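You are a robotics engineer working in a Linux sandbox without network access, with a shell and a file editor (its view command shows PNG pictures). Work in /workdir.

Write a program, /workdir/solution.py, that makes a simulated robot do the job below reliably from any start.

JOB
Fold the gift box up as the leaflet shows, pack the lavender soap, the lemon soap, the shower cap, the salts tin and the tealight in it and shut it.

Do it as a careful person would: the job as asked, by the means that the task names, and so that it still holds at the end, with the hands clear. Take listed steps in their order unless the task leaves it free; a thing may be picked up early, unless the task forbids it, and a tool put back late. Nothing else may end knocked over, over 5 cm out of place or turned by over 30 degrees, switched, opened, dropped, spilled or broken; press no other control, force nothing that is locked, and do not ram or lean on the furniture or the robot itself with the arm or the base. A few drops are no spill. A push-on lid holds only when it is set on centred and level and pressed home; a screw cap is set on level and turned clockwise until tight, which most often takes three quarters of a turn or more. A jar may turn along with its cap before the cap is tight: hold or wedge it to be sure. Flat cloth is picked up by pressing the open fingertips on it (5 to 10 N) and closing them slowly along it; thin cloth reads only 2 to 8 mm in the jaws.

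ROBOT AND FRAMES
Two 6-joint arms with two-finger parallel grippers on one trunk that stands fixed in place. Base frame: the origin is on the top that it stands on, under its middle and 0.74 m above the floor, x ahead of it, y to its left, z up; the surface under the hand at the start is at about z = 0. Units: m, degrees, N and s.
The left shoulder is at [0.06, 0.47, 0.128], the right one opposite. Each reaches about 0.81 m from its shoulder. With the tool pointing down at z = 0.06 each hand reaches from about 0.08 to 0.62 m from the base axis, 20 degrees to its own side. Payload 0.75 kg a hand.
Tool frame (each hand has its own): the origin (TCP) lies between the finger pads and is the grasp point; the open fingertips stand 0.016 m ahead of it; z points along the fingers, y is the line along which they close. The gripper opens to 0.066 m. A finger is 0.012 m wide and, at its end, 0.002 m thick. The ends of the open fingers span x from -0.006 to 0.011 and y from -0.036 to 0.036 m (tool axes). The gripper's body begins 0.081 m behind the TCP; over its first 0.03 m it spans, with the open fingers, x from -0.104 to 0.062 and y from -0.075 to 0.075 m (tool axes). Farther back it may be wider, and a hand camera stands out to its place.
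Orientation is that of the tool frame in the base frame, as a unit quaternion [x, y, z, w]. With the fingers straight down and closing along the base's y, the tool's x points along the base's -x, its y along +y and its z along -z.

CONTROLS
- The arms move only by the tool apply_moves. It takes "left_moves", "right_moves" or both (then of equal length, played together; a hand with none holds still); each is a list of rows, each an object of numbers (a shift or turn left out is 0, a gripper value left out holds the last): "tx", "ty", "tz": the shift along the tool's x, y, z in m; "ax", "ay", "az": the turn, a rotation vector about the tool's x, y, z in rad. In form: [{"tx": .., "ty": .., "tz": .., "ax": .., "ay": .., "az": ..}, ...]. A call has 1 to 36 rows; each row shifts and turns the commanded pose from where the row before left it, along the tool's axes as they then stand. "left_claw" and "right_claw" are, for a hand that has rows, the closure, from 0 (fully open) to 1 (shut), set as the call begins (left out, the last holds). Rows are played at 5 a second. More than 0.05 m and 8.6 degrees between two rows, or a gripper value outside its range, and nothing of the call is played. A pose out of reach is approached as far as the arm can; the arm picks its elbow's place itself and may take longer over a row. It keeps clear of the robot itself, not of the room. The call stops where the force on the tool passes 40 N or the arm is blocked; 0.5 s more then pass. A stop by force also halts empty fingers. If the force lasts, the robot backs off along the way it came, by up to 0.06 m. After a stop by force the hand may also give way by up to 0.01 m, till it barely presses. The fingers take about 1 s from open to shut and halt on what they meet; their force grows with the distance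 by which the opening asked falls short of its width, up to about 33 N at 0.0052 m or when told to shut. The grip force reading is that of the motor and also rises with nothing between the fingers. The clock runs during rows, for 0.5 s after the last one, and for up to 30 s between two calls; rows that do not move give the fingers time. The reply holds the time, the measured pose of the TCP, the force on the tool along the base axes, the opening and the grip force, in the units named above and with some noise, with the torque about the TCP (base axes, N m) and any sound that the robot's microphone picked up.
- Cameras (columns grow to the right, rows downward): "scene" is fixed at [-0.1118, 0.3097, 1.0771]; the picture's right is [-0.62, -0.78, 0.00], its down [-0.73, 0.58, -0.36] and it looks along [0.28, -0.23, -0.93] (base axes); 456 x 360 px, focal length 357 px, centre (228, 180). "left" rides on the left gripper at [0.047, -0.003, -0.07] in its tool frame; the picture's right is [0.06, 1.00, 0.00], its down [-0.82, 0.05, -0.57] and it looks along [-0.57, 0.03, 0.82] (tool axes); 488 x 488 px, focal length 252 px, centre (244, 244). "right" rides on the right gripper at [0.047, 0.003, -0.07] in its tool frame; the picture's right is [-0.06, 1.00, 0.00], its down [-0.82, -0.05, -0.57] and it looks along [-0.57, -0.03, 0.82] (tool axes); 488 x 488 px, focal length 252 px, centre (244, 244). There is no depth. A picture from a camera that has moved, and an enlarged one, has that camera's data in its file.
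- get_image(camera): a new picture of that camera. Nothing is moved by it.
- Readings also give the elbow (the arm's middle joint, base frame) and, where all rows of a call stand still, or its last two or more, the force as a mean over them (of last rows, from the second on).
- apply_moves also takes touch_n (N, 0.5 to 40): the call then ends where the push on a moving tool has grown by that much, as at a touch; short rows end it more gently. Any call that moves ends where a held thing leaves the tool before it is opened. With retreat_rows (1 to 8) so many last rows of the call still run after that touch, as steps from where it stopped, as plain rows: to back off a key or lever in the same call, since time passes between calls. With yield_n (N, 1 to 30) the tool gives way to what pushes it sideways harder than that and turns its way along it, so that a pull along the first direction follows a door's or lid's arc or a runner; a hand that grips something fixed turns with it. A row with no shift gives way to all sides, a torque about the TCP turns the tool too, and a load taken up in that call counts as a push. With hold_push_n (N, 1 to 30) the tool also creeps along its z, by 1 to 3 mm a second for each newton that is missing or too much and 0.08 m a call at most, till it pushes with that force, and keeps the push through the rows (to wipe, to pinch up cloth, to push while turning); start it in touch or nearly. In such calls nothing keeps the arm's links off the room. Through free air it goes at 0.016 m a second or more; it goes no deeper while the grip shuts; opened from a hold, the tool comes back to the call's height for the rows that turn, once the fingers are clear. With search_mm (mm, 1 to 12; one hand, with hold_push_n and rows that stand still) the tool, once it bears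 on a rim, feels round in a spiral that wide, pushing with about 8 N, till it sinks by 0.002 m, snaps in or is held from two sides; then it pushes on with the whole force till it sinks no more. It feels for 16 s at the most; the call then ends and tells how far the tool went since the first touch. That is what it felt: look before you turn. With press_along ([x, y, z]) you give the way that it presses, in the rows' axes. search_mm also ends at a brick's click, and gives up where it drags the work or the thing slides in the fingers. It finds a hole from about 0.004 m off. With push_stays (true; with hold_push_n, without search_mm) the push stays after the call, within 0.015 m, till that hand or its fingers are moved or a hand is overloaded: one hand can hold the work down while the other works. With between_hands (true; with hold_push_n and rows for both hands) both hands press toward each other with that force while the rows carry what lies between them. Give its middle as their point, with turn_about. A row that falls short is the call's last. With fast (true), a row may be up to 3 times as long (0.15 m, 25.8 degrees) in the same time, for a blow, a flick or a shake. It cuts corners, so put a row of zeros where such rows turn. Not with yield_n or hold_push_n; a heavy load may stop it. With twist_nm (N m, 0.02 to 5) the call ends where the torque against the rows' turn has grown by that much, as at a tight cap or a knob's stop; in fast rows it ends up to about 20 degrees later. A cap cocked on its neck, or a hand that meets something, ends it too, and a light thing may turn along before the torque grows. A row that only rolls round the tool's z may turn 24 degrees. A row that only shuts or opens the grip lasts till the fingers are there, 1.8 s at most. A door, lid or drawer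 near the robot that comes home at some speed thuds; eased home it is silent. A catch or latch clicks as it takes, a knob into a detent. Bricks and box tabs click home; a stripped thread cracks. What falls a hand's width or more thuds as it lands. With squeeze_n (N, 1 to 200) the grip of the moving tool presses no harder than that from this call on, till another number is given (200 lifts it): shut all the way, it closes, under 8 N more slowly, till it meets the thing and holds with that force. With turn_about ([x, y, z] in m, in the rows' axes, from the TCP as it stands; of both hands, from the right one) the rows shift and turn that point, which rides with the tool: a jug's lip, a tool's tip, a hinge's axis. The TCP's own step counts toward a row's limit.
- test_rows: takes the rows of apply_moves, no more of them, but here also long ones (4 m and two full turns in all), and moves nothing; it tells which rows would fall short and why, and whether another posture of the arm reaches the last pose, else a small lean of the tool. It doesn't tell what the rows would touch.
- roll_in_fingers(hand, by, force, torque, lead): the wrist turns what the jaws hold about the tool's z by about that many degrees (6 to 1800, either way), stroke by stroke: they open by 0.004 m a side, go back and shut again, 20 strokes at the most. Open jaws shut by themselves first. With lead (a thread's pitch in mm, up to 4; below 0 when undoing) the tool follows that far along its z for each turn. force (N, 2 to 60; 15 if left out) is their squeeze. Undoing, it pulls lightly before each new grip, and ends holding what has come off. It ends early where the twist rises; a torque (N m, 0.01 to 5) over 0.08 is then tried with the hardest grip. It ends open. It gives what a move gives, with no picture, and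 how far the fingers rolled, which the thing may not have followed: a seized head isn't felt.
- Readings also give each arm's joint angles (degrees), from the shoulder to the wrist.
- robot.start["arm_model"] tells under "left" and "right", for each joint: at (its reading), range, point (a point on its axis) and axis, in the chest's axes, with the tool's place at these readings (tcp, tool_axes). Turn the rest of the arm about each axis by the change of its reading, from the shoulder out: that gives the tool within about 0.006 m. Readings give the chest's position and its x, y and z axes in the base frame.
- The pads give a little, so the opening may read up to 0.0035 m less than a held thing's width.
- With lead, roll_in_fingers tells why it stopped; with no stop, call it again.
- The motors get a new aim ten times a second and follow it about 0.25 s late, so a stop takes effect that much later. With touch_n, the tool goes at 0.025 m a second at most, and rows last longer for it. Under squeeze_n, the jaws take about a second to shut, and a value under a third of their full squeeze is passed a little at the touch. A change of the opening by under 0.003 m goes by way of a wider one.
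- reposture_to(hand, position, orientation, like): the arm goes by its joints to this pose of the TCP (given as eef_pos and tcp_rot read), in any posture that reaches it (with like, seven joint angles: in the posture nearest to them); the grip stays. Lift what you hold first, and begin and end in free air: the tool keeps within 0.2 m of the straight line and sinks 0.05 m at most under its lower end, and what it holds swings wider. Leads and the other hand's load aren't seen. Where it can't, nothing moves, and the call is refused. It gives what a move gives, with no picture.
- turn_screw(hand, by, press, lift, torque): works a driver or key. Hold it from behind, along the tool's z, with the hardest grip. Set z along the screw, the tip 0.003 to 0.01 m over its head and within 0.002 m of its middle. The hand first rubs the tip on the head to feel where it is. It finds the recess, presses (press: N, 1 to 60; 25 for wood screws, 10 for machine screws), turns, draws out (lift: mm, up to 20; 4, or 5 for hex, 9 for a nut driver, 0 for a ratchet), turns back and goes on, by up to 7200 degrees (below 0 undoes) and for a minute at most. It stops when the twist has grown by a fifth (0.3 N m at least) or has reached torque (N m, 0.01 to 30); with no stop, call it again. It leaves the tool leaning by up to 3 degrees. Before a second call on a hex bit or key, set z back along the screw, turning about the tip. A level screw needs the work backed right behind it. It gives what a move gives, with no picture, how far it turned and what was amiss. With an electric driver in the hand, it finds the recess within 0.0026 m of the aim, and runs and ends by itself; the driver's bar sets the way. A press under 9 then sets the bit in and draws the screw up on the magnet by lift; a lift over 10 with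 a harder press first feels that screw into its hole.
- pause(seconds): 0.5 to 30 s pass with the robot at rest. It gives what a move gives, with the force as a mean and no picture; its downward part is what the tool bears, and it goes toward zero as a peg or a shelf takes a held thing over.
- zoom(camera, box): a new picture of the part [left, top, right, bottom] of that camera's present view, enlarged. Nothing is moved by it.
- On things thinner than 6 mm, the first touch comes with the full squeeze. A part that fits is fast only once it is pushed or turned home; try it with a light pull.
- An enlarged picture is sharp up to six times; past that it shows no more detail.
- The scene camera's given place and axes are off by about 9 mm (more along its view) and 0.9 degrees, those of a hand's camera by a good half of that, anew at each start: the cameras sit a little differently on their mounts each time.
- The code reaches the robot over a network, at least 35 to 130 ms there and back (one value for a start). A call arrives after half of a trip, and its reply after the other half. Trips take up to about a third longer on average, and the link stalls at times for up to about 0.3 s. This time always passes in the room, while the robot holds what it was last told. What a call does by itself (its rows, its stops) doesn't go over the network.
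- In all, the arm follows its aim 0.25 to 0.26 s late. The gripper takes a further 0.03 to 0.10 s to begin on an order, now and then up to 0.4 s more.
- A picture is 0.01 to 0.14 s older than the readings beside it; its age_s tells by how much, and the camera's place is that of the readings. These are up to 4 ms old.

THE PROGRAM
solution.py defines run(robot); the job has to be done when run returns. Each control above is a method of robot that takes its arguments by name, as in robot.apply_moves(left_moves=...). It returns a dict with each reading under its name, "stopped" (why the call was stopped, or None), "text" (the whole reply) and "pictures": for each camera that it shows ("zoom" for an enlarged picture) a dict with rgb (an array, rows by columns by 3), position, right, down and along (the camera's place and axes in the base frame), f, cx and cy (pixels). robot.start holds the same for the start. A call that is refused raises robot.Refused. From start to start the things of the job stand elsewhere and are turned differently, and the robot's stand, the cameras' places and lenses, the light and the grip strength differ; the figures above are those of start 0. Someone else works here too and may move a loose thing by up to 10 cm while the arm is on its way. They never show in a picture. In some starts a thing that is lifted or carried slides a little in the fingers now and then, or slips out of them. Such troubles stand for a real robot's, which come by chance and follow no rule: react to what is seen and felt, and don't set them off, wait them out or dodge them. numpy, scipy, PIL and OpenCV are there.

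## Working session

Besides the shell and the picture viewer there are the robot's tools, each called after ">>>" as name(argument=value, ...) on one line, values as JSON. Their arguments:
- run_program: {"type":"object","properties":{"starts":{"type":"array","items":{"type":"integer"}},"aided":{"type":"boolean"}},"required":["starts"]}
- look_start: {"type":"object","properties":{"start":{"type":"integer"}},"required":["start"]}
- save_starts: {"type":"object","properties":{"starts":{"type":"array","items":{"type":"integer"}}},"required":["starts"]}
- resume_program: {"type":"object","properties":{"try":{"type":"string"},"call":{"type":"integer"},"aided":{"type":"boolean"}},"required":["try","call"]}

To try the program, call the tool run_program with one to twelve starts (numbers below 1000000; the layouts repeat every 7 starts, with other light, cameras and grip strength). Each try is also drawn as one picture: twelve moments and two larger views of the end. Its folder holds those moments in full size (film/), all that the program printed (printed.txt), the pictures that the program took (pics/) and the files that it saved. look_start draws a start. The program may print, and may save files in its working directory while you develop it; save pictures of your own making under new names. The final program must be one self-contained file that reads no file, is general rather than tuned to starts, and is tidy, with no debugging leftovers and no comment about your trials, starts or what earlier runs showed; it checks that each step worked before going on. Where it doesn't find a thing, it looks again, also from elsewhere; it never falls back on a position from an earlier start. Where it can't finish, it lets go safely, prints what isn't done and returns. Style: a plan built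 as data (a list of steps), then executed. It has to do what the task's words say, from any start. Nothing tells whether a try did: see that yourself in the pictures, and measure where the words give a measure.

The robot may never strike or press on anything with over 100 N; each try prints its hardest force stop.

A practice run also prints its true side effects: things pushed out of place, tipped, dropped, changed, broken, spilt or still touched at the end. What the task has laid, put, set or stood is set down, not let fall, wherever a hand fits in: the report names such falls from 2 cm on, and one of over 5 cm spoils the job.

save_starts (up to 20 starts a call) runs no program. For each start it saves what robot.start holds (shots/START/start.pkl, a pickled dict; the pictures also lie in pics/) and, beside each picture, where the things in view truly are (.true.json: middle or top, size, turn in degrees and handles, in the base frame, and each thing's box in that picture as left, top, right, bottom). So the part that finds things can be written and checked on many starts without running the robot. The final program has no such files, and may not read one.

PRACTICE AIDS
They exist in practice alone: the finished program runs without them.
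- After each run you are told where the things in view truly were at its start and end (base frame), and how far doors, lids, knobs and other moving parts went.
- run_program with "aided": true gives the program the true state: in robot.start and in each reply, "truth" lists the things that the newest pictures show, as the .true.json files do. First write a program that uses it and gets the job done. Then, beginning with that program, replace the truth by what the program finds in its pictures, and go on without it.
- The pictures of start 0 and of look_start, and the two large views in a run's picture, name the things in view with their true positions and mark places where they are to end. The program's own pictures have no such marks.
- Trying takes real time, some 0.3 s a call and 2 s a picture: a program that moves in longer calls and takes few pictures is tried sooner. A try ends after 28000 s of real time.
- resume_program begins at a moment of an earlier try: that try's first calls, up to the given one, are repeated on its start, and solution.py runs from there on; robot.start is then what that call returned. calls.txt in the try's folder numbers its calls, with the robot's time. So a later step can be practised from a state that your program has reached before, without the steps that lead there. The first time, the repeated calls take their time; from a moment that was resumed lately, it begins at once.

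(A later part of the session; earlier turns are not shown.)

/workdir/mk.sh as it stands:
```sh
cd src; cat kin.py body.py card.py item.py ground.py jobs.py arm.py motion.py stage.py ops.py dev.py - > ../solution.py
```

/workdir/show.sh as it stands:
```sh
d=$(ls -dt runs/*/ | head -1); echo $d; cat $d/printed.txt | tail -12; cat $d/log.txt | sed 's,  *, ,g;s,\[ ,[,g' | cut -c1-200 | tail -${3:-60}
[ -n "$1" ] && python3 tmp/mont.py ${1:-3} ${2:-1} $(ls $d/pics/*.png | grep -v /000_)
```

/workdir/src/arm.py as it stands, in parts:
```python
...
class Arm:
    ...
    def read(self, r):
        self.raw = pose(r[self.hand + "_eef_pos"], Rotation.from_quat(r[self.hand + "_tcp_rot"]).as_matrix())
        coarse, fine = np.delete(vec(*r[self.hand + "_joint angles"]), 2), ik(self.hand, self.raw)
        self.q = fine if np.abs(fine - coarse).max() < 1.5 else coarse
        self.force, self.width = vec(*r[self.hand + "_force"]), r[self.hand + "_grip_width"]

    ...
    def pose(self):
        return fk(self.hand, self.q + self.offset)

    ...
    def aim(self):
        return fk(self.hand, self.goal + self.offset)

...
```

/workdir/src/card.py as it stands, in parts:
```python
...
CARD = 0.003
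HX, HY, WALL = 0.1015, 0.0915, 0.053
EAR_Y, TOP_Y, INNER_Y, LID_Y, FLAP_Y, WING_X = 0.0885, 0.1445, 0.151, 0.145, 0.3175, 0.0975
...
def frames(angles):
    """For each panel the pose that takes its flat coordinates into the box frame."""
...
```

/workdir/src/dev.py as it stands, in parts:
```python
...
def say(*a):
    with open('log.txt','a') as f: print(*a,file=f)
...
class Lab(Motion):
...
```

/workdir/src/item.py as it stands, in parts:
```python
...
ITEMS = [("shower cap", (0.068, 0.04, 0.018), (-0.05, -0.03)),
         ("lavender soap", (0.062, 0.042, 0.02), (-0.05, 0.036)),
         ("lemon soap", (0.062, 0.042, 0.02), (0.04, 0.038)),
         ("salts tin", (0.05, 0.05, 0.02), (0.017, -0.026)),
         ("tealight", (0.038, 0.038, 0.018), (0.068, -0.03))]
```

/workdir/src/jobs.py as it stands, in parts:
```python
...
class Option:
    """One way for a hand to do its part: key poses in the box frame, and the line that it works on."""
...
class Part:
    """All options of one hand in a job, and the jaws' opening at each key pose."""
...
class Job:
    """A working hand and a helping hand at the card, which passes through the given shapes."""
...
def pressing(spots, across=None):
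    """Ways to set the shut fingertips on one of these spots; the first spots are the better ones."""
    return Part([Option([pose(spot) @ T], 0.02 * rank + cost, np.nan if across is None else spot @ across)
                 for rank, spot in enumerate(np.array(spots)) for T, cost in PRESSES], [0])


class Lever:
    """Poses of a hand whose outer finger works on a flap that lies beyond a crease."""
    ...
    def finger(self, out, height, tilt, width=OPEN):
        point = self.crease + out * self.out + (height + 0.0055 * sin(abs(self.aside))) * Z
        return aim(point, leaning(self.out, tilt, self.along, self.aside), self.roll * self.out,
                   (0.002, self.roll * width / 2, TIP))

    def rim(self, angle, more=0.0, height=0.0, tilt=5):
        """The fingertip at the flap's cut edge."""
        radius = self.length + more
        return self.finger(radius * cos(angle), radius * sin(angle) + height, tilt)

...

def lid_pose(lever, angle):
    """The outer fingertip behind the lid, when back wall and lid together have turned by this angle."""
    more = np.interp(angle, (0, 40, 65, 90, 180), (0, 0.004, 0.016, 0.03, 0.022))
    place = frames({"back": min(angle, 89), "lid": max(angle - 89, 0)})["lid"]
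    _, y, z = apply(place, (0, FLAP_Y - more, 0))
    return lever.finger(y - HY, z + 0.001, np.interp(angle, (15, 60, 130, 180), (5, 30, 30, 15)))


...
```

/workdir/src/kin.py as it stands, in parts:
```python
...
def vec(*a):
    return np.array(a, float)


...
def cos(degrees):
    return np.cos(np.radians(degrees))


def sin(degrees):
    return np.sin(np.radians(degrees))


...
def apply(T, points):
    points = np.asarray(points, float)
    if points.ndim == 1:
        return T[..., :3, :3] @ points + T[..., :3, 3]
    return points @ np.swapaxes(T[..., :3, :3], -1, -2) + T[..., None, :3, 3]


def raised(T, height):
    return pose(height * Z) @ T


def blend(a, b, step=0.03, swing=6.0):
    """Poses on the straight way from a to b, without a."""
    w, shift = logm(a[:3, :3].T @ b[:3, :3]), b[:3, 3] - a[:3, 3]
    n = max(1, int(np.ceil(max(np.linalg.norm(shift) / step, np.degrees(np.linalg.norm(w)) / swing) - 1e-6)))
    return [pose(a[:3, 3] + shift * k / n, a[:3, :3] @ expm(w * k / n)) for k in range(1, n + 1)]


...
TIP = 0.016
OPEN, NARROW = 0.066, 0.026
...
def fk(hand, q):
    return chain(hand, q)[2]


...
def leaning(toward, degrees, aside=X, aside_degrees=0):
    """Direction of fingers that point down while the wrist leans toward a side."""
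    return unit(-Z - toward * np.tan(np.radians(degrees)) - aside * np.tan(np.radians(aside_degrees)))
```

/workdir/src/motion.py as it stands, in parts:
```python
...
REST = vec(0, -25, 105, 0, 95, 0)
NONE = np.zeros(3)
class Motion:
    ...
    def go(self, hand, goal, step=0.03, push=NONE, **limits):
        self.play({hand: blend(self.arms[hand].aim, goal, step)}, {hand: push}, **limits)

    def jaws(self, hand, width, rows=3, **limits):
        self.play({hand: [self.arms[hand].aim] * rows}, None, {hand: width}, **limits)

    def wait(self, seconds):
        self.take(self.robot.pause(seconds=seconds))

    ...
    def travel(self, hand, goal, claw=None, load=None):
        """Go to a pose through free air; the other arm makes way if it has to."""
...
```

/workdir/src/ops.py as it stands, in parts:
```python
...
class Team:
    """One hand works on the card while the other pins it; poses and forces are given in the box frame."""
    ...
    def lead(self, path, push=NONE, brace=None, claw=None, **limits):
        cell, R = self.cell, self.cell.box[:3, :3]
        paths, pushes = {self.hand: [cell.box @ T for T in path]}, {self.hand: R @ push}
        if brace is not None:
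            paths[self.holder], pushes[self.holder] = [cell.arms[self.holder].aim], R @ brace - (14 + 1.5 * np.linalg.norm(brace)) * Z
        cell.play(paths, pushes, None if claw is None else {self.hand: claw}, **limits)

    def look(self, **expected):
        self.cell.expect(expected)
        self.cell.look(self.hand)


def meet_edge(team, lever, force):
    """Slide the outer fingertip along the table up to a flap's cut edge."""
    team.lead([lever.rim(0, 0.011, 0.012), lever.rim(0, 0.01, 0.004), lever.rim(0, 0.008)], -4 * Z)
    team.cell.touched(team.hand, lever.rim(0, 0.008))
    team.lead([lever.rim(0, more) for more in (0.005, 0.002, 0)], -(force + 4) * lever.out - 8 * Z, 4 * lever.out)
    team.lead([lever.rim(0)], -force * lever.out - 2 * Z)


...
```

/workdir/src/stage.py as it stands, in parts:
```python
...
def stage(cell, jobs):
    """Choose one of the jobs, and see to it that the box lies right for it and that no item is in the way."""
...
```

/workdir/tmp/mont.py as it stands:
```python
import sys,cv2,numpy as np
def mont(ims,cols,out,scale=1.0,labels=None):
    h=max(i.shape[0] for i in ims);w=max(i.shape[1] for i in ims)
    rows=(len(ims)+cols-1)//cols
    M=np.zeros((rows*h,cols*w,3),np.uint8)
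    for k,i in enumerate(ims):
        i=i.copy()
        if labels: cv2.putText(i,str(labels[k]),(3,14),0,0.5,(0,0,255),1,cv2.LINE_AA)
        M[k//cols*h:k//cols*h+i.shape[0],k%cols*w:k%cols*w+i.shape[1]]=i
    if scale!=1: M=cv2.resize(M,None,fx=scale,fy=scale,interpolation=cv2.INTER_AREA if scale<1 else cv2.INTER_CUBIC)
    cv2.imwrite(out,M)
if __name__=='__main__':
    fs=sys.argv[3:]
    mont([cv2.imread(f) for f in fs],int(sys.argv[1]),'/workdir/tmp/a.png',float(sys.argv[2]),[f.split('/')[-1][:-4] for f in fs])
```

View /workdir/tmp/a.png

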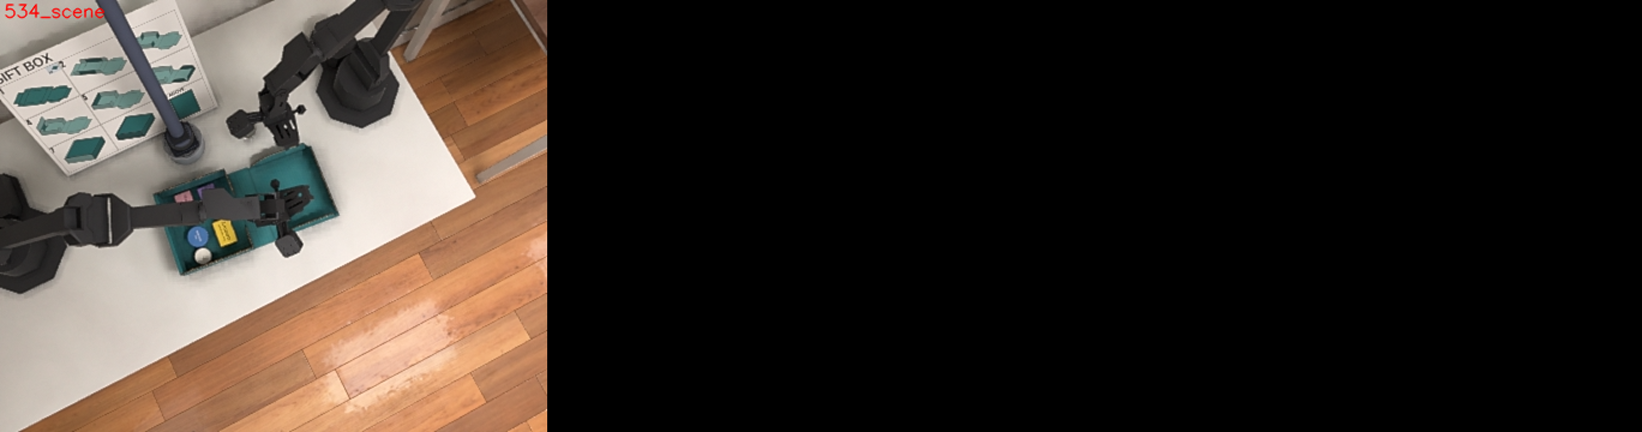

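```bash
cd /workdir; python3 - <<'EOF'
s=open('src/jobs.py').read()
a=s.index('def lid_pose(')
s=s[:a]+'''def flap_grip(lever, angle, flap):
    """A hand that holds the lid's flap by its upper edge while back wall and lid are raised by this angle."""
    place = frames({"back": angle, "flap": flap})["flap"]
    point = apply(place, (lever.crease[0], FLAP_Y + 0.028, CARD / 2))
    return aim(point, leaning(-Y, 0.7 * angle), lever.roll * Y, (0.002, 0, TIP))


def lid_pose(lever, angle):
    """The outer fingertip behind the lid, when back wall and lid together have turned by this angle."""
    more = np.interp(angle, (0, 40, 65, 90, 180), (0.006, 0.012, 0.02, 0.03, 0.025))
    place = frames({"back": min(angle, 89), "lid": max(angle - 89, 0)})["lid"]
    _, y, z = apply(place, (0, FLAP_Y - more, 0))
    return lever.finger(y - HY, z, np.interp(angle, (10, 60, 130, 180), (8, 30, 30, 15)))


def lid_job(name, angles, top):
    levers = [Lever((x, HY), Y, FLAP_Y - HY + 0.002, roll) for x in (0, 0.03, -0.03) for roll in (1, -1)]
    works = [Option([flap_grip(v, a, angles["flap"]) for a in (0, 30)] + [lid_pose(v, a) for a in (10, 60, 90, top)],
                    5 * abs(v.line), lever=v) for v in levers]
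    spots = [(*slot, CARD + size[2]) for _, size, slot in ITEMS]
    shapes = [{**angles, "back": min(a, 90), "lid": max(a - 90, 0)} for a in (0, 30, 60, 90, top)]
    return Job(Part(works, [NARROW] + [OPEN] * 5), pressing(spots), shapes)
'''
open('src/jobs.py','w').write(s)
s=open('src/ops.py').read()
s=s.replace("-(force + 4) * lever.out - 8 * Z, 4 * lever.out)","-(force + 1) * lever.out - down * Z, 4 * lever.out)").replace("def meet_edge(team, lever, force):","def meet_edge(team, lever, force, down=5):")
open('src/ops.py','w').write(s)
EOF
cat > tmp/e.py <<'EOF'
def run(robot):
    c=Lab(robot,('059_start4',459)); c.look('left')
    _,team=stage(c,{'lid':lid_job('lid',c.angles,110)}); lever=team.work.lever; flap=c.angles['flap']
    team.lead([raised(flap_grip(lever,0,flap),h) for h in (0.035,0.024,0.012,0)])
    c.jaws(team.hand,0,squeeze_n=200)
    team.lead([flap_grip(lever,a,flap) for a in (3,8,14,20,26,32,32,32,32)],brace=NONE); c.look()
    team.lead([flap_grip(lever,a,flap) for a in (26,20,16)])
    c.jaws(team.hand,OPEN,5); team.look()
    team.lead([lever.rim(15,.015,.02),lever.rim(12,.016),lever.rim(9,.014),lever.rim(8,.005),lid_pose(lever,9)]); team.look()
    for A in ((14,20,28,36,44),(52,60,68),(76,83,90),(97,104,110)):
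        team.lead([lid_pose(lever,a) for a in A],-2*lever.out); c.look()
    H=team.holder; c.go(H,raised(c.arms[H].aim,.01)); c.look()
EOF
sh mk.sh < tmp/e.py
```

```text
(no output)
```

>>> resume_program(try="059_start4", call=459, aided=true)

```text
start 4: the program ran to its end; ended at 893 s after 25 calls; force stops 0; side effects: none; picture: runs/061_start4/film.png
truly, at the start (base frame, m): gift box middle [0.229, -0.203, 0.002], turned -8.0 degrees; lavender soap middle [0.191, 0.353, 0.01], turned 120.0 degrees; gift box inside top [0.229, -0.201, 0.003], turned -8.0 degrees; lemon soap middle [0.132, 0.243, 0.01], turned -162.0 degrees; shower cap middle [0.236, 0.468, 0.009], turned -178.0 degrees; salts tin middle [0.221, 0.24, 0.01], turned 62.0 degrees; tealight middle [0.394, 0.271, 0.009], turned 116.0 degrees; gift box right front ear middle [0.339, -0.337, 0.002], turned to -0.0 degrees (shut 90.0, open 0.0); gift box inner wall middle [0.204, -0.379, 0.002], turned to -0.0 degrees (shut 90.0, open 0.0); gift box wall top middle [0.208, -0.35, 0.002], turned to -0.0 degrees (shut 90.0, open 0.0); gift box front wall middle [0.212, -0.32, 0.002], turned to -0.0 degrees (shut 90.0, open 0.0); gift box right side middle [0.355, -0.221, 0.002], turned to 0.0 degrees (shut 90.0, open 0.0); gift box left front ear middle [0.085, -0.301, 0.002], turned to -0.0 degrees (shut 90.0, open 0.0); gift box right back ear middle [0.372, -0.105, 0.002], turned to 0.0 degrees (shut 90.0, open 0.0)
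truly, at the end (base frame, m): gift box middle [0.209, -0.04, 0.002], turned -7.0 degrees; lavender soap middle [0.157, -0.003, 0.013], turned -6.0 degrees; gift box inside top [0.209, -0.038, 0.003], turned -7.0 degrees; lemon soap middle [0.251, -0.008, 0.013], turned -7.0 degrees; shower cap middle [0.149, -0.062, 0.012], turned -7.0 degrees; salts tin middle [0.23, -0.071, 0.013], turned -6.0 degrees; tealight middle [0.279, -0.082, 0.012], turned -8.0 degrees; gift box inner wall middle [0.198, -0.124, 0.029], turned to 96.8 degrees (shut 90.0, open 0.0); gift box wall top middle [0.197, -0.127, 0.055], turned to 82.4 degrees (shut 90.0, open 0.0); gift box right side middle [0.31, -0.053, 0.028], turned to 89.1 degrees (shut 90.0, open 0.0); gift box left side middle [0.108, -0.026, 0.028], turned to 88.8 degrees (shut 90.0, open 0.0); gift box back wall middle [0.224, 0.078, 0.002], turned to 0.0 degrees (shut 90.0, open 0.0); gift box lid middle [0.239, 0.189, 0.012], turned to 6.8 degrees (shut 90.0, open 0.0); gift box right lid wing middle [0.333, 0.178, 0.033], turned to 96.0 degrees (shut 90.0, open 0.0); gift box left lid wing middle [0.142, 0.203, 0.033], turned to 89.2 degrees (shut 90.0, open 0.0); socket cup middle [0.03, 0.16, 0.018], turned 82.0 degrees
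truly, parts that move: gift box right front ear turns from 90 (shut) to 0 (open) degrees: -0 at the start, -0 to -0 on the way, -0 at the end; gift box inner wall turns from 90 (shut) to 0 (open) degrees: -0 at the start, -0 to 96.8 on the way, 96.8 at the end; gift box wall top turns from 90 (shut) to 0 (open) degrees: -0 at the start, -0 to 82.4 on the way, 82.4 at the end; gift box front wall turns from 90 (shut) to 0 (open) degrees: -0 at the start, -0 to -0 on the way, -0 at the end; gift box right side turns from 90 (shut) to 0 (open) degrees: 0 at the start, 0 to 89.1 on the way, 89.1 at the end; gift box left front ear turns from 90 (shut) to 0 (open) degrees: -0 at the start, -0 to -0 on the way, -0 at the end; gift box right back ear turns from 90 (shut) to 0 (open) degrees: 0 at the start, 0 to 0 on the way, 0 at the end; gift box right lid wing turns from 90 (shut) to 0 (open) degrees: 96 at the start, 96 to 96 on the way, 96 at the end
```

```bash
cd /workdir; sh show.sh "" 1 40; d=$(ls -dt runs/*/ | head -1); python3 tmp/mont.py 3 1.2 $(ls $d/pics/*scene.png | tail -6)
```

```text
runs/061_start4/
 * 460 left [0.207 -0.038] -5.8 0 {'wing-': 89.2}
461 r t861 err [0.6 1.9 -1.2] F [0. 3. -2.] w 0.0 
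462 l t865 err [-0.4 3.5 -0.2] F [-0. 1. 0.] w 26.3 
 * 463 left [0.207 -0.038] -5.8 0 {}
464 r t868 err [-0.5 -1.4 -1.6] F [-0. -1. 6.] w 0.0 
465 r t869 err [-0.6 -1.4 -1.6] F [0. 1. 6.] w 0.0 
466 l t871 err [-3.6 1.3 -1.7] F [-1. 1. -0.] w 26.3 
467 l t873 err [-1.6 3.3 -1.4] F [-0. 6. 0.] w 3.0 
468 l t876 err [2.5 3.7 3.1] F [-2. 5. 1.] w 2.5 
468 r t876 err [0. -1.8 -1.7] F [1. 2. 11.] w 0.0 
 * 469 scene [0.208 -0.039] -6.9 0 {'flap': 76.9, 'lid': 27.7, 'back': 11.4}
470 l t878 err [-0.2 5.2 -1.1] F [1. 3. 1.] w 2.2 
471 l t880 err [1.1 -0.7 0.5] F [1. -1. 1.] w 65.7 
 * 472 left [0.209 -0.04 ] -7.4 0 {'flap': 88.1, 'lid': 7.3, 'back': 0.0}
473 l t882 err [-0.2 1. 1.3] F [0. 1. 2.] w 65.7 
 * 474 left [0.209 -0.04 ] -7.4 0 {'flap': 117.0, 'lid': 4.3}
475 l t885 err [1.2 1. 0.1] F [0. -1. -0.] w 65.7 
 * 476 scene [0.209 -0.04 ] -7.4 0 {'flap': 103.4, 'lid': 6.8}
477 l t887 err [2.1 2.3 1. ] F [-0. 2. -1.] w 65.7 
 * 478 scene [0.209 -0.04 ] -7.4 0 {}
479 l t889 err [2.1 1.6 2.4] F [-1. 3. -2.] w 65.7 
 * 480 scene [0.209 -0.04 ] -7.4 0 {}
481 l t891 err [1.5 0.5 3.4] F [1. -1. 2.] w 65.7 
 * 482 scene [0.209 -0.04 ] -7.4 0 {}
483 r t893 err [0.2 -0.4 -1.8] F [1. 2. -2.] w 0.0 
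 * 484 scene [0.209 -0.04 ] -7.4 0 {}
```

View /workdir/tmp/a.png

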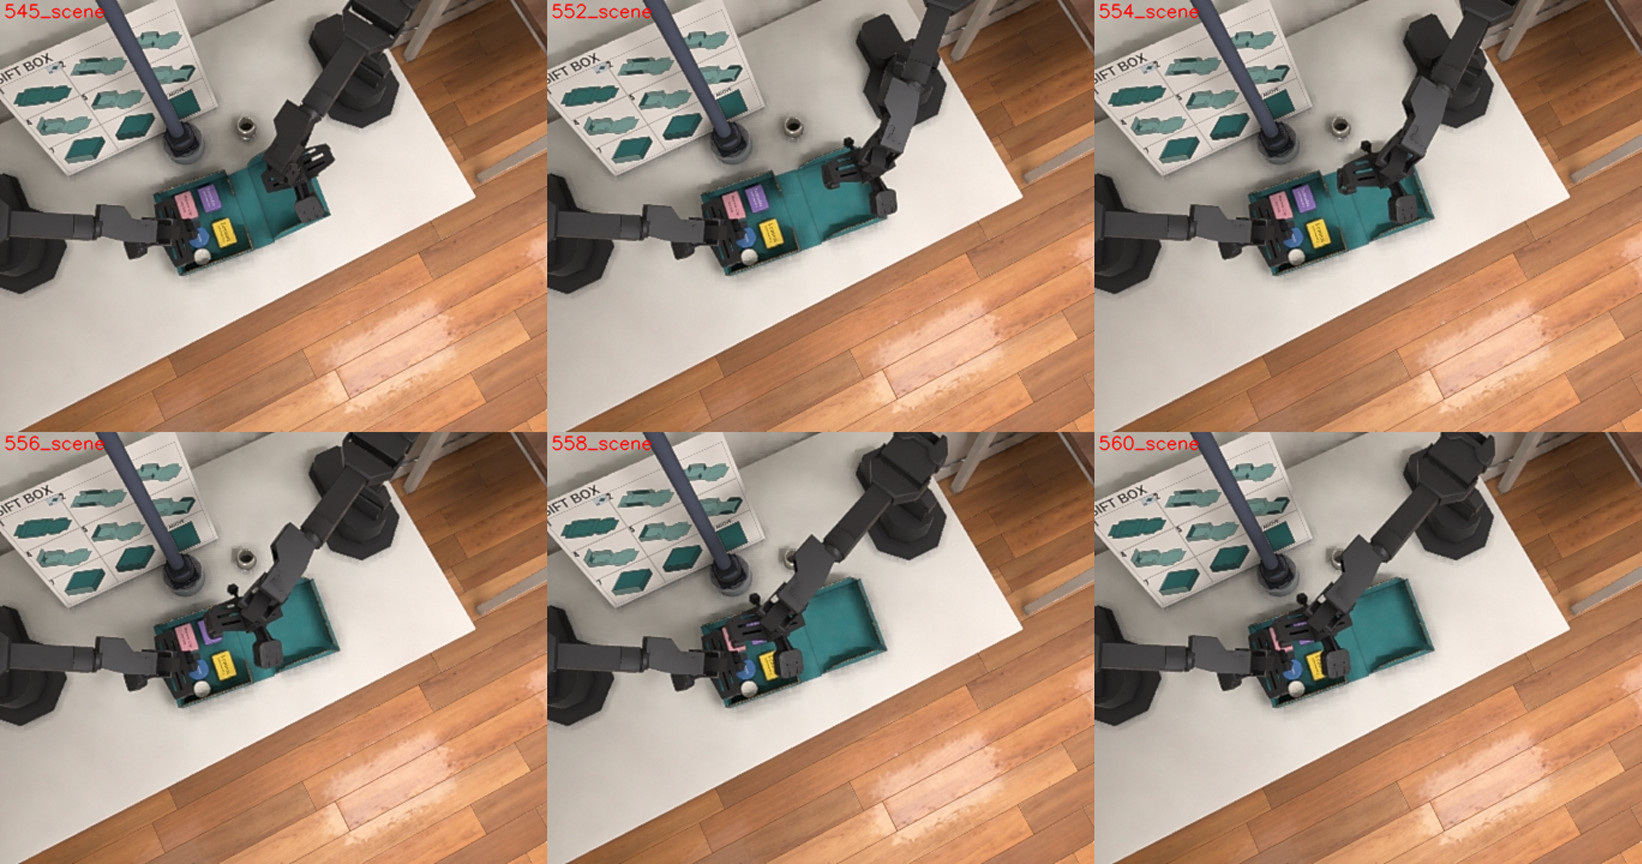

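```bash
cd /workdir; python3 - <<'EOF'
s=open('src/jobs.py').read()
a=s.index('def flap_grip(')
s=s[:a]+'''def wing_pose(s, angle, roll):
    """A hand that holds a wing by its upper edge while back wall and lid are raised by this angle."""
    place = frames({"back": angle, "wing+": 90, "wing-": 90})["wing+" if s > 0 else "wing-"]
    return aim(apply(place, (s * (WING_X + 0.028), 0.208, CARD / 2)), leaning(-Y, 0.45 * angle), roll * X, (0.002, 0, TIP))


def lid_shapes(angles, turns):
    return [{**angles, "back": min(a, 90), "lid": max(a - 90, 0)} for a in turns]


def on_items():
    return pressing([(*slot, CARD + size[2]) for _, size, slot in ITEMS])


def back_job(name, angles, top):
    works = [Option([wing_pose(s, a, roll) for a in np.linspace(0, top, 4)], side=s, roll=roll)
             for s in (1, -1) for roll in (1, -1)]
    return Job(Part(works, [NARROW, 0, 0, NARROW]), on_items(), lid_shapes(angles, (0, 30, top)))


def lid_pose(lever, angle):
    """The outer fingertip behind the lid, when back wall and lid together have turned by this angle."""
    more = np.interp(angle, (0, 40, 65, 90, 180), (0.006, 0.015, 0.024, 0.03, 0.025))
    _, y, z = apply(frames(lid_shapes({}, [angle])[0])["lid"], (0, FLAP_Y - more, 0))
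    return lever.finger(y - HY, z, np.interp(angle, (10, 60, 130, 180), (8, 30, 30, 15)))


def lid_job(name, angles, top):
    levers = [Lever((x, HY), Y, FLAP_Y - HY + 0.002, roll) for x in (0, 0.03, -0.03) for roll in (1, -1)]
    start = angles["back"] + angles["lid"]
    works = [Option([v.rim(start, 0.02, 0.03), v.rim(start - 8, 0.012)] + [lid_pose(v, a) for a in (60, 90, top)],
                    5 * abs(v.line), lever=v) for v in levers]
    return Job(Part(works, [OPEN] * 5), on_items(), lid_shapes(angles, (start, 60, 90, top)))
'''
open('src/jobs.py','w').write(s)
EOF
cat > tmp/e.py <<'EOF'
def run(robot):
    c=Lab(robot,('059_start4',459)); c.look('left')
    _,team=stage(c,{'back':back_job('back',c.angles,55)}); s,roll=team.work.side,team.work.roll; say('  *',s,roll)
    team.lead([raised(wing_pose(s,0,roll),h) for h in (0.035,0.024,0.012,0)])
    c.jaws(team.hand,0,squeeze_n=20)
    team.lead([wing_pose(s,a,roll) for a in range(3,56,6)],brace=NONE); c.look(); c.wait(3)
    team.lead([wing_pose(s,a,roll) for a in (48,42,36,30)])
    c.jaws(team.hand,NARROW); team.lead([pose(vec(0,-.25,1)*h)@wing_pose(s,30,roll) for h in (.02,.04,.06)]); c.look()
    _,team=stage(c,{'lid':lid_job('lid',c.angles,110)}); lever=team.work.lever; a=c.angles['back']+c.angles['lid']
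    team.lead([lever.rim(a,.02,.03),lever.rim(a,.018),lever.rim(a-8,.012),lid_pose(lever,a-6)],brace=NONE); team.look()
    for A in ((a+2,a+10,44),(52,60,68),(76,83,90),(97,104,110)):
        team.lead([lid_pose(lever,a) for a in A],-2*lever.out); c.look()
    H=team.holder; c.go(H,raised(c.arms[H].aim,.01)); c.look()
EOF
sh mk.sh < tmp/e.py
```

```text
(no output)
```

>>> resume_program(try="059_start4", call=459, aided=true)

```text
start 4: the program ran to its end; ended at 909 s after 33 calls; force stops 0; side effects: welcome lid is still touched; picture: runs/062_start4/film.png
truly, at the start (base frame, m): gift box middle [0.229, -0.203, 0.002], turned -8.0 degrees; lavender soap middle [0.191, 0.353, 0.01], turned 120.0 degrees; gift box inside top [0.229, -0.201, 0.003], turned -8.0 degrees; lemon soap middle [0.132, 0.243, 0.01], turned -162.0 degrees; shower cap middle [0.236, 0.468, 0.009], turned -178.0 degrees; salts tin middle [0.221, 0.24, 0.01], turned 62.0 degrees; tealight middle [0.394, 0.271, 0.009], turned 116.0 degrees; gift box right front ear middle [0.339, -0.337, 0.002], turned to -0.0 degrees (shut 90.0, open 0.0); gift box inner wall middle [0.204, -0.379, 0.002], turned to -0.0 degrees (shut 90.0, open 0.0); gift box wall top middle [0.208, -0.35, 0.002], turned to -0.0 degrees (shut 90.0, open 0.0); gift box front wall middle [0.212, -0.32, 0.002], turned to -0.0 degrees (shut 90.0, open 0.0); gift box right side middle [0.355, -0.221, 0.002], turned to 0.0 degrees (shut 90.0, open 0.0); gift box left front ear middle [0.085, -0.301, 0.002], turned to -0.0 degrees (shut 90.0, open 0.0); gift box right back ear middle [0.372, -0.105, 0.002], turned to 0.0 degrees (shut 90.0, open 0.0)
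truly, at the end (base frame, m): gift box middle [0.207, -0.041, 0.002], turned -6.0 degrees; lavender soap middle [0.155, -0.005, 0.013], turned -5.0 degrees; gift box inside top [0.207, -0.039, 0.003], turned -6.0 degrees; lemon soap middle [0.249, -0.008, 0.013], turned -6.0 degrees; shower cap middle [0.148, -0.064, 0.012], turned -6.0 degrees; salts tin middle [0.23, -0.071, 0.013], turned -5.0 degrees; tealight middle [0.278, -0.081, 0.012], turned -7.0 degrees; gift box lid flap middle [0.209, -0.026, 0.206], turned to 102.9 degrees (shut 90.0, open 0.0); gift box inner wall middle [0.198, -0.125, 0.029], turned to 96.7 degrees (shut 90.0, open 0.0); gift box wall top middle [0.197, -0.129, 0.055], turned to 82.4 degrees (shut 90.0, open 0.0); gift box right side middle [0.308, -0.052, 0.028], turned to 89.1 degrees (shut 90.0, open 0.0); gift box lid middle [0.214, 0.021, 0.136], turned to 18.9 degrees (shut 90.0, open 0.0); gift box left side middle [0.106, -0.029, 0.028], turned to 88.8 degrees (shut 90.0, open 0.0); gift box back wall middle [0.217, 0.05, 0.028], turned to 90.5 degrees (shut 90.0, open 0.0); gift box right lid wing middle [0.308, -0.01, 0.133], turned to 89.5 degrees (shut 90.0, open 0.0); socket cup middle [0.03, 0.16, 0.018], turned 82.0 degrees
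truly, parts that move: gift box right front ear turns from 90 (shut) to 0 (open) degrees: -0 at the start, -0 to 89.6 on the way, 89.6 at the end; gift box inner wall turns from 90 (shut) to 0 (open) degrees: -0 at the start, -0 to 96.8 on the way, 96.7 at the end; gift box wall top turns from 90 (shut) to 0 (open) degrees: -0 at the start, -0 to 82.4 on the way, 82.4 at the end; gift box front wall turns from 90 (shut) to 0 (open) degrees: -0 at the start, -0 to -0 on the way, -0 at the end; gift box right side turns from 90 (shut) to 0 (open) degrees: 0 at the start, 0 to 89.1 on the way, 89.1 at the end; gift box left front ear turns from 90 (shut) to 0 (open) degrees: -0 at the start, -0 to -0 on the way, -0 at the end; gift box right back ear turns from 90 (shut) to 0 (open) degrees: 0 at the start, 0 to 88.9 on the way, 88.9 at the end; gift box right lid wing turns from 90 (shut) to 0 (open) degrees: 96 at the start, 88.8 to 96 on the way, 89.5 at the end
```

```bash
cd /workdir; sh show.sh "" 1 40; d=$(ls -dt runs/*/ | head -1); python3 tmp/mont.py 3 1 $(ls $d/pics/*scene.png | tail -6)
```

```text
runs/062_start4/
 * 460 left [0.207 -0.038] -5.8 0 {'wing-': 89.2}
461 r t861 err [-0. 0.6 -1.4] F [-0. 3. -1.] w 0.0 
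462 l t864 err [-0.4 2.7 1.2] F [-1. 1. 0.] w 26.3 
 * 463 left [0.207 -0.038] -5.8 0 {}
464 r t865 err [-0.3 -1.1 -0.8] F [0. -2. 12.] w 0.0 
465 r t867 err [-0.3 -0.5 -1.1] F [0. -0. 13.] w 0.0 
 * 1 1
466 l t868 err [-1.9 2.4 -2.7] F [-0. -1. 0.] w 26.3 
467 l t870 err [-0.9 2.3 -1.5] F [2. 0. -0.] w 1.9 
468 l t873 err [2.3 3.8 -1.8] F [0. 3. -4.] w 1.9 
468 r t873 err [-0. -0.5 -1. ] F [-1. -1. 15.] w 0.0 
 * 469 scene [0.207 -0.039] -6.2 0 {'wing+': 88.9, 'lid': -0.5}
471 l t879 err [-0.5 -0. -1.4] F [3. -3. 0.] w 1.9 
472 l t881 err [-0.3 0.7 -0.2] F [-3. 3. 1.] w 26.0 
473 l t883 err [2.1 3. 1.9] F [-1. 1. -1.] w 26.0 
 * 474 scene [0.207 -0.038] -6.3 0 {'wing+': 89.5, 'back': 13.6}
475 r t885 err [-0.6 1.4 0.9] F [-0. 2. -1.] w 0.0 
476 l t889 err [0.9 3.6 -3.2] F [2. -2. -0.] w 66.1 
477 r t893 err [-0.4 0.6 -0.1] F [0. 3. -1.] w 0.0 
 * 478 left [0.207 -0.038] -6.3 0 {'lid': -1.9}
479 r t895 err [-0.7 -1.8 -1.8] F [-1. -2. 5.] w 0.0 
480 r t897 err [-0.5 -1.5 -1.7] F [1. 1. 5.] w 0.0 
481 l t899 err [-2.5 2.3 0.5] F [-3. 8. -0.] w 66.1 
481 r t899 err [-0.4 -1.9 -1.9] F [-1. -1. 10.] w 0.0 
 * 482 left [0.207 -0.039] -6.3 0 {'lid': -3.5, 'back': 12.0}
483 l t901 err [0.2 1.6 0.2] F [-0. 1. -2.] w 66.1 
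 * 484 scene [0.207 -0.04 ] -6.3 0 {'lid': 6.1, 'back': 40.5}
485 l t903 err [1.6 0.3 1.1] F [0. 2. -0.] w 66.1 
 * 486 scene [0.207 -0.04 ] -6.3 0 {'lid': 10.2, 'back': 61.0}
487 l t905 err [-0. 0.3 2.7] F [-1. 1. -1.] w 66.1 
 * 488 scene [0.207 -0.04 ] -6.3 0 {'back': 83.0}
489 l t908 err [-0.5 1.1 3.8] F [-0. 3. -0.] w 66.1 
 * 490 scene [0.207 -0.04 ] -6.3 0 {'lid': 19.1, 'back': 90.5}
491 r t909 err [0.8 -0.9 -3. ] F [-1. -1. -2.] w 0.0 
 * 492 scene [0.207 -0.041] -6.3 0 {}
```

View /workdir/tmp/a.png

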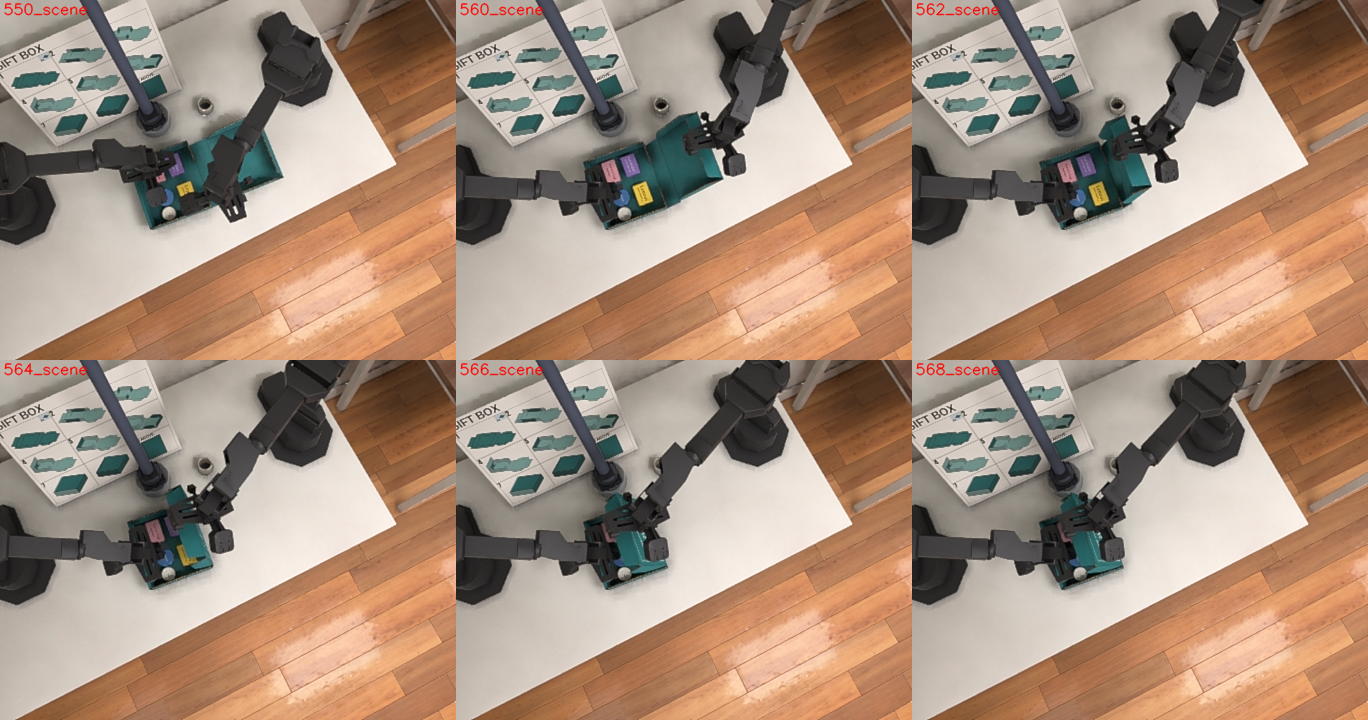

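```bash
cd /workdir; cat > tmp/e.py <<'EOF'
def run(robot):
    c=Lab(robot,('062_start4',492)); c.look('left')
    lever=Lever((0,HY),Y,FLAP_Y-HY+.002,1); team=Team(c,'left',None,None); H='right'
    say('  *',(np.linalg.inv(c.box)@c.arms['left'].aim)[:3].T,lid_pose(lever,110)[:3].T)
    if (np.linalg.inv(c.box)@c.arms['left'].aim)[1,1]<0: lever.roll=-1
    T=c.arms[H].aim; c.go(H,c.box@pose((0,-.02,.045))@np.linalg.inv(c.box)@T,.02); c.go(H,c.box@pose((0,-.12,.07))@np.linalg.inv(c.box)@T); c.look()
    c.travel(H,fk(H,REST))
    for A in ((118,126,134),(142,150),(156,162),(166,170),(174,178,180)):
        team.lead([lid_pose(lever,a) for a in A],-2*Z*(A[0]>160)); c.look()
    team.lead([lid_pose(lever,180)],-8*Z); c.look(); c.wait(8)
    team.lead([raised(lid_pose(lever,180),h) for h in (.003,.01,.02,.04,.08)]); c.look('left'); c.wait(5); c.look()
EOF
sh mk.sh < tmp/e.py
```

```text
(no output)
```

>>> resume_program(try="062_start4", call=492, aided=true)

```text
start 4: the program ran to its end; ended at 950 s after 22 calls; force stops 0; side effects: welcome lid is still touched; picture: runs/063_start4/film.png
truly, at the start (base frame, m): gift box middle [0.229, -0.203, 0.002], turned -8.0 degrees; lavender soap middle [0.191, 0.353, 0.01], turned 120.0 degrees; gift box inside top [0.229, -0.201, 0.003], turned -8.0 degrees; lemon soap middle [0.132, 0.243, 0.01], turned -162.0 degrees; shower cap middle [0.236, 0.468, 0.009], turned -178.0 degrees; salts tin middle [0.221, 0.24, 0.01], turned 62.0 degrees; tealight middle [0.394, 0.271, 0.009], turned 116.0 degrees; gift box right front ear middle [0.339, -0.337, 0.002], turned to -0.0 degrees (shut 90.0, open 0.0); gift box inner wall middle [0.204, -0.379, 0.002], turned to -0.0 degrees (shut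 90.0, open 0.0); gift box wall top middle [0.208, -0.35, 0.002], turned to -0.0 degrees (shut 90.0, open 0.0); gift box front wall middle [0.212, -0.32, 0.002], turned to -0.0 degrees (shut 90.0, open 0.0); gift box right side middle [0.355, -0.221, 0.002], turned to 0.0 degrees (shut 90.0, open 0.0); gift box left front ear middle [0.085, -0.301, 0.002], turned to -0.0 degrees (shut 90.0, open 0.0); gift box right back ear middle [0.372, -0.105, 0.002], turned to 0.0 degrees (shut 90.0, open 0.0)
truly, at the end (base frame, m): gift box middle [0.207, -0.05, 0.002], turned -5.0 degrees; gift box lid flap middle [0.201, -0.113, 0.111], turned to 102.8 degrees (shut 90.0, open 0.0); gift box wall top middle [0.198, -0.138, 0.055], turned to 82.5 degrees (shut 90.0, open 0.0); gift box lid middle [0.209, -0.031, 0.093], turned to 68.6 degrees (shut 90.0, open 0.0); gift box inner wall middle [0.199, -0.134, 0.029], turned to 96.7 degrees (shut 90.0, open 0.0); gift box front wall middle [0.198, -0.141, 0.028], turned to 89.5 degrees (shut 90.0, open 0.0); gift box right lid wing middle [0.304, -0.052, 0.076], turned to 89.4 degrees (shut 90.0, open 0.0); gift box right side middle [0.308, -0.059, 0.028], turned to 89.5 degrees (shut 90.0, open 0.0); leaflet middle [-0.155, -0.089, 0.133], turned 90.0 degrees; socket cup middle [0.03, 0.16, 0.018], turned 82.0 degrees
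truly, parts that move: gift box right front ear turns from 90 (shut) to 0 (open) degrees: -0 at the start, -0 to -0 on the way, -0 at the end; gift box inner wall turns from 90 (shut) to 0 (open) degrees: -0 at the start, -0 to 96.8 on the way, 96.7 at the end; gift box wall top turns from 90 (shut) to 0 (open) degrees: -0 at the start, -0 to 82.5 on the way, 82.5 at the end; gift box front wall turns from 90 (shut) to 0 (open) degrees: -0 at the start, -0 to 89.5 on the way, 89.5 at the end; gift box right side turns from 90 (shut) to 0 (open) degrees: 0 at the start, 0 to 89.5 on the way, 89.5 at the end; gift box left front ear turns from 90 (shut) to 0 (open) degrees: -0 at the start, -0 to -0 on the way, -0 at the end; gift box right back ear turns from 90 (shut) to 0 (open) degrees: 0 at the start, 0 to 0 on the way, 0 at the end; gift box right lid wing turns from 90 (shut) to 0 (open) degrees: 96 at the start, 88.8 to 96 on the way, 89.4 at the end
```

```bash
cd /workdir; sh show.sh "" 1 40; d=$(ls -dt runs/*/ | head -1); python3 tmp/mont.py 4 0.9 $(ls $d/pics/*.png | tail -8)
```

```text
runs/063_start4/
 * 493 left [0.207 -0.041] -6.3 0 {}
 * [[-1. 0. -0. ]
 [0. 0.866 -0.5 ]
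 [0. -0.5 -0.866 ]
 [0.0019 0.0242 0.2208]] [[-1. 0. -0. ]
 [0. 0.866 -0.5 ]
 [0. -0.5 -0.866 ]
 [0.002 0.0232 0.2208]]
494 r t914 err [-0. -0.6 -2.1] F [-1. -0. -1.] w 0.1 
495 r t916 err [0.6 -0.2 -2.5] F [1. 2. -0.] w 0.1 
 * 496 scene [0.207 -0.042] -6.3 0 {}
497 r t922 err [1.2 1. -3.2] F [0. -0. -2.] w 0.1 
498 l t924 err [-0.7 1. 6.3] F [1. -0. 1.] w 66.0 
 * 499 scene [0.207 -0.046] -5.8 0 {'lid': 40.8}
500 l t926 err [-1. -0.3 6.7] F [-1. 3. 0.] w 65.9 
 * 501 scene [0.207 -0.05 ] -5.8 0 {'lid': 57.1}
502 l t928 err [-1.6 -0.6 7.3] F [-2. 5. -1.] w 66.0 
 * 503 scene [0.207 -0.05 ] -5.8 None {'lid': 69.6}
504 l t930 err [-2.4 0.1 4.5] F [0. 1. 1.] w 66.0 
 * 505 scene [0.207 -0.05 ] -5.8 None {'lid': 78.6}
506 l t932 err [-1.8 0.2 4.6] F [-0. 1. 2.] w 66.0 
 * 507 scene [0.207 -0.05 ] -5.8 None {'lid': 88.7}
508 l t933 err [-2.4 1.2 -4.6] F [-1. 3. 1.] w 65.4 
 * 509 scene [0.207 -0.05 ] -5.8 None {'lid': 92.2, 'side-': 89.5}
511 l t944 err [-4.8 5.7 0.2] F [0. -3. 1.] w 66.0 
 * 512 left [0.207 -0.05 ] -5.1 0 {'lid': 67.6, 'back': 84.4}
 * 514 scene [0.207 -0.05 ] -5.1 0 {'lid': 68.6}
```

View /workdir/tmp/a.png

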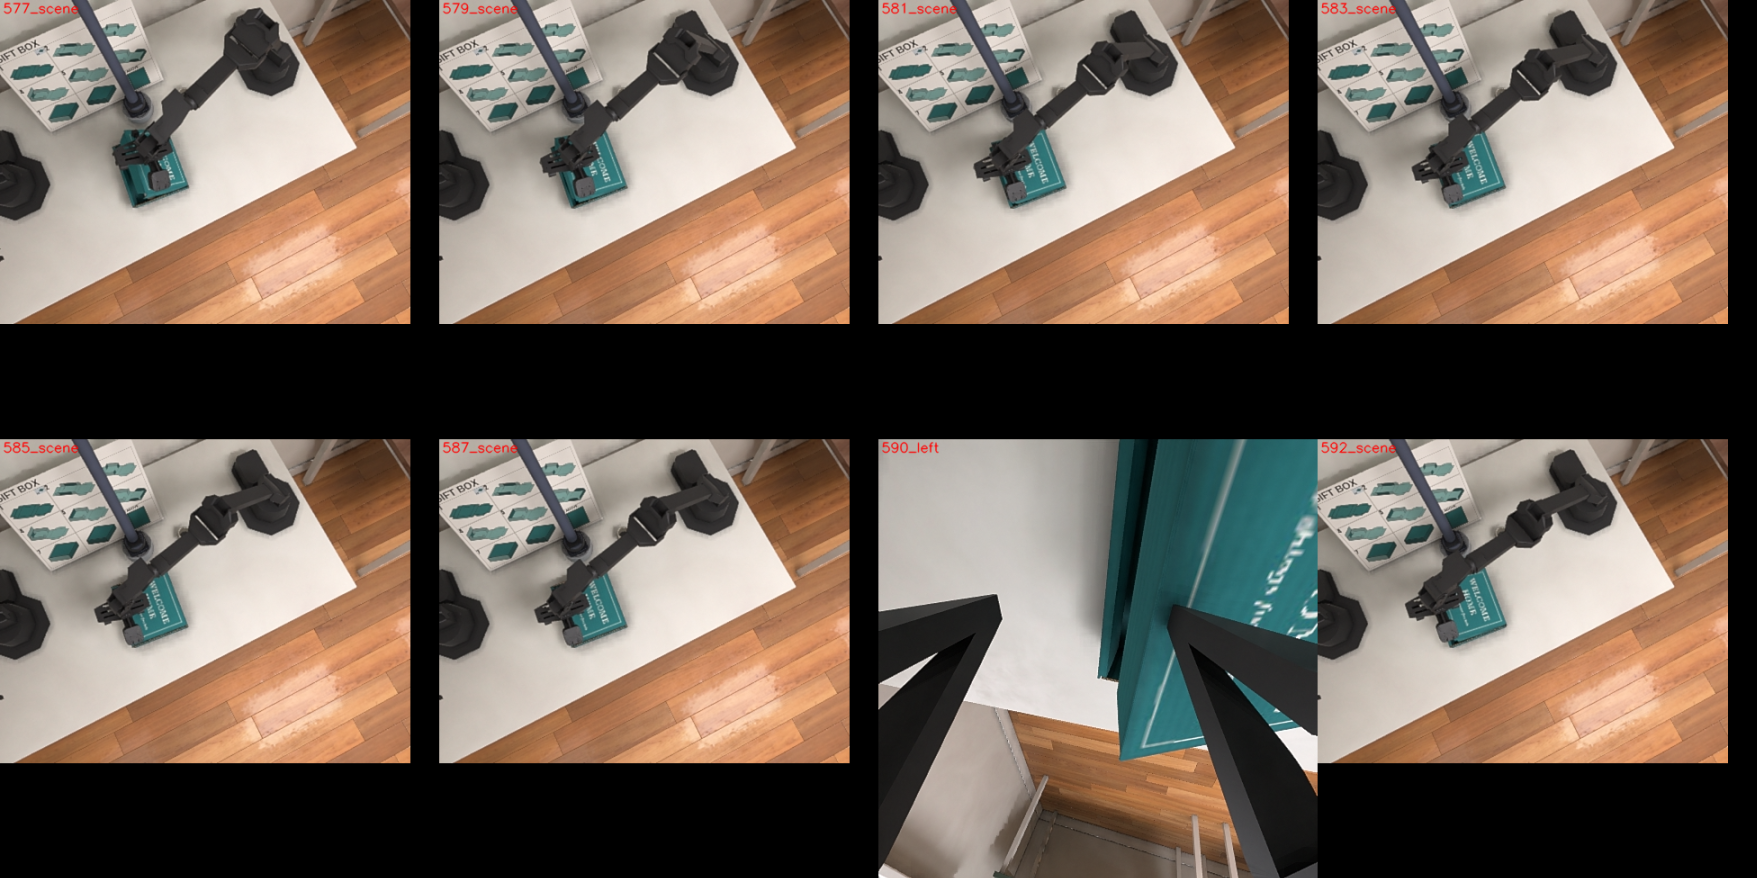

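```bash
cd /workdir
cat > tmp/e.py <<'EOF'
def run(robot):
    c=Lab(robot,('059_start4',459)); c.look('left')
    _,team=stage(c,{'lid':lid_job('lid',{**c.angles,'back':10},20)}); roll=team.work.lever.roll
    def P(u,z): return aim(vec(0,FLAP_Y+u,z),leaning(-Y,10),roll*Y)
    team.lead(blend(np.linalg.inv(c.box)@c.arms[team.hand].aim,P(-.035,.08)),claw=0,brace=NONE)
    team.lead([P(-.035,z) for z in (.06,.045,.03)])
    for a in (40,15,3):
        team.lead([P(.03*cos(b)-.004*sin(b),.03*sin(b)+.003) for b in np.linspace(100,a,8)]); team.look(); c.wait(6)
        team.lead([P(.03*cos(b)-.004*sin(b),.03*sin(b)+.003) for b in np.linspace(a,100,8)]+[P(-.03,.03)]); team.look()
        if c.angles['flap']<70: break
    team.lead([P(-.03,.06),P(-.03,.09)]); team.look()
EOF
sh mk.sh < tmp/e.py
```

```text
(no output)
```

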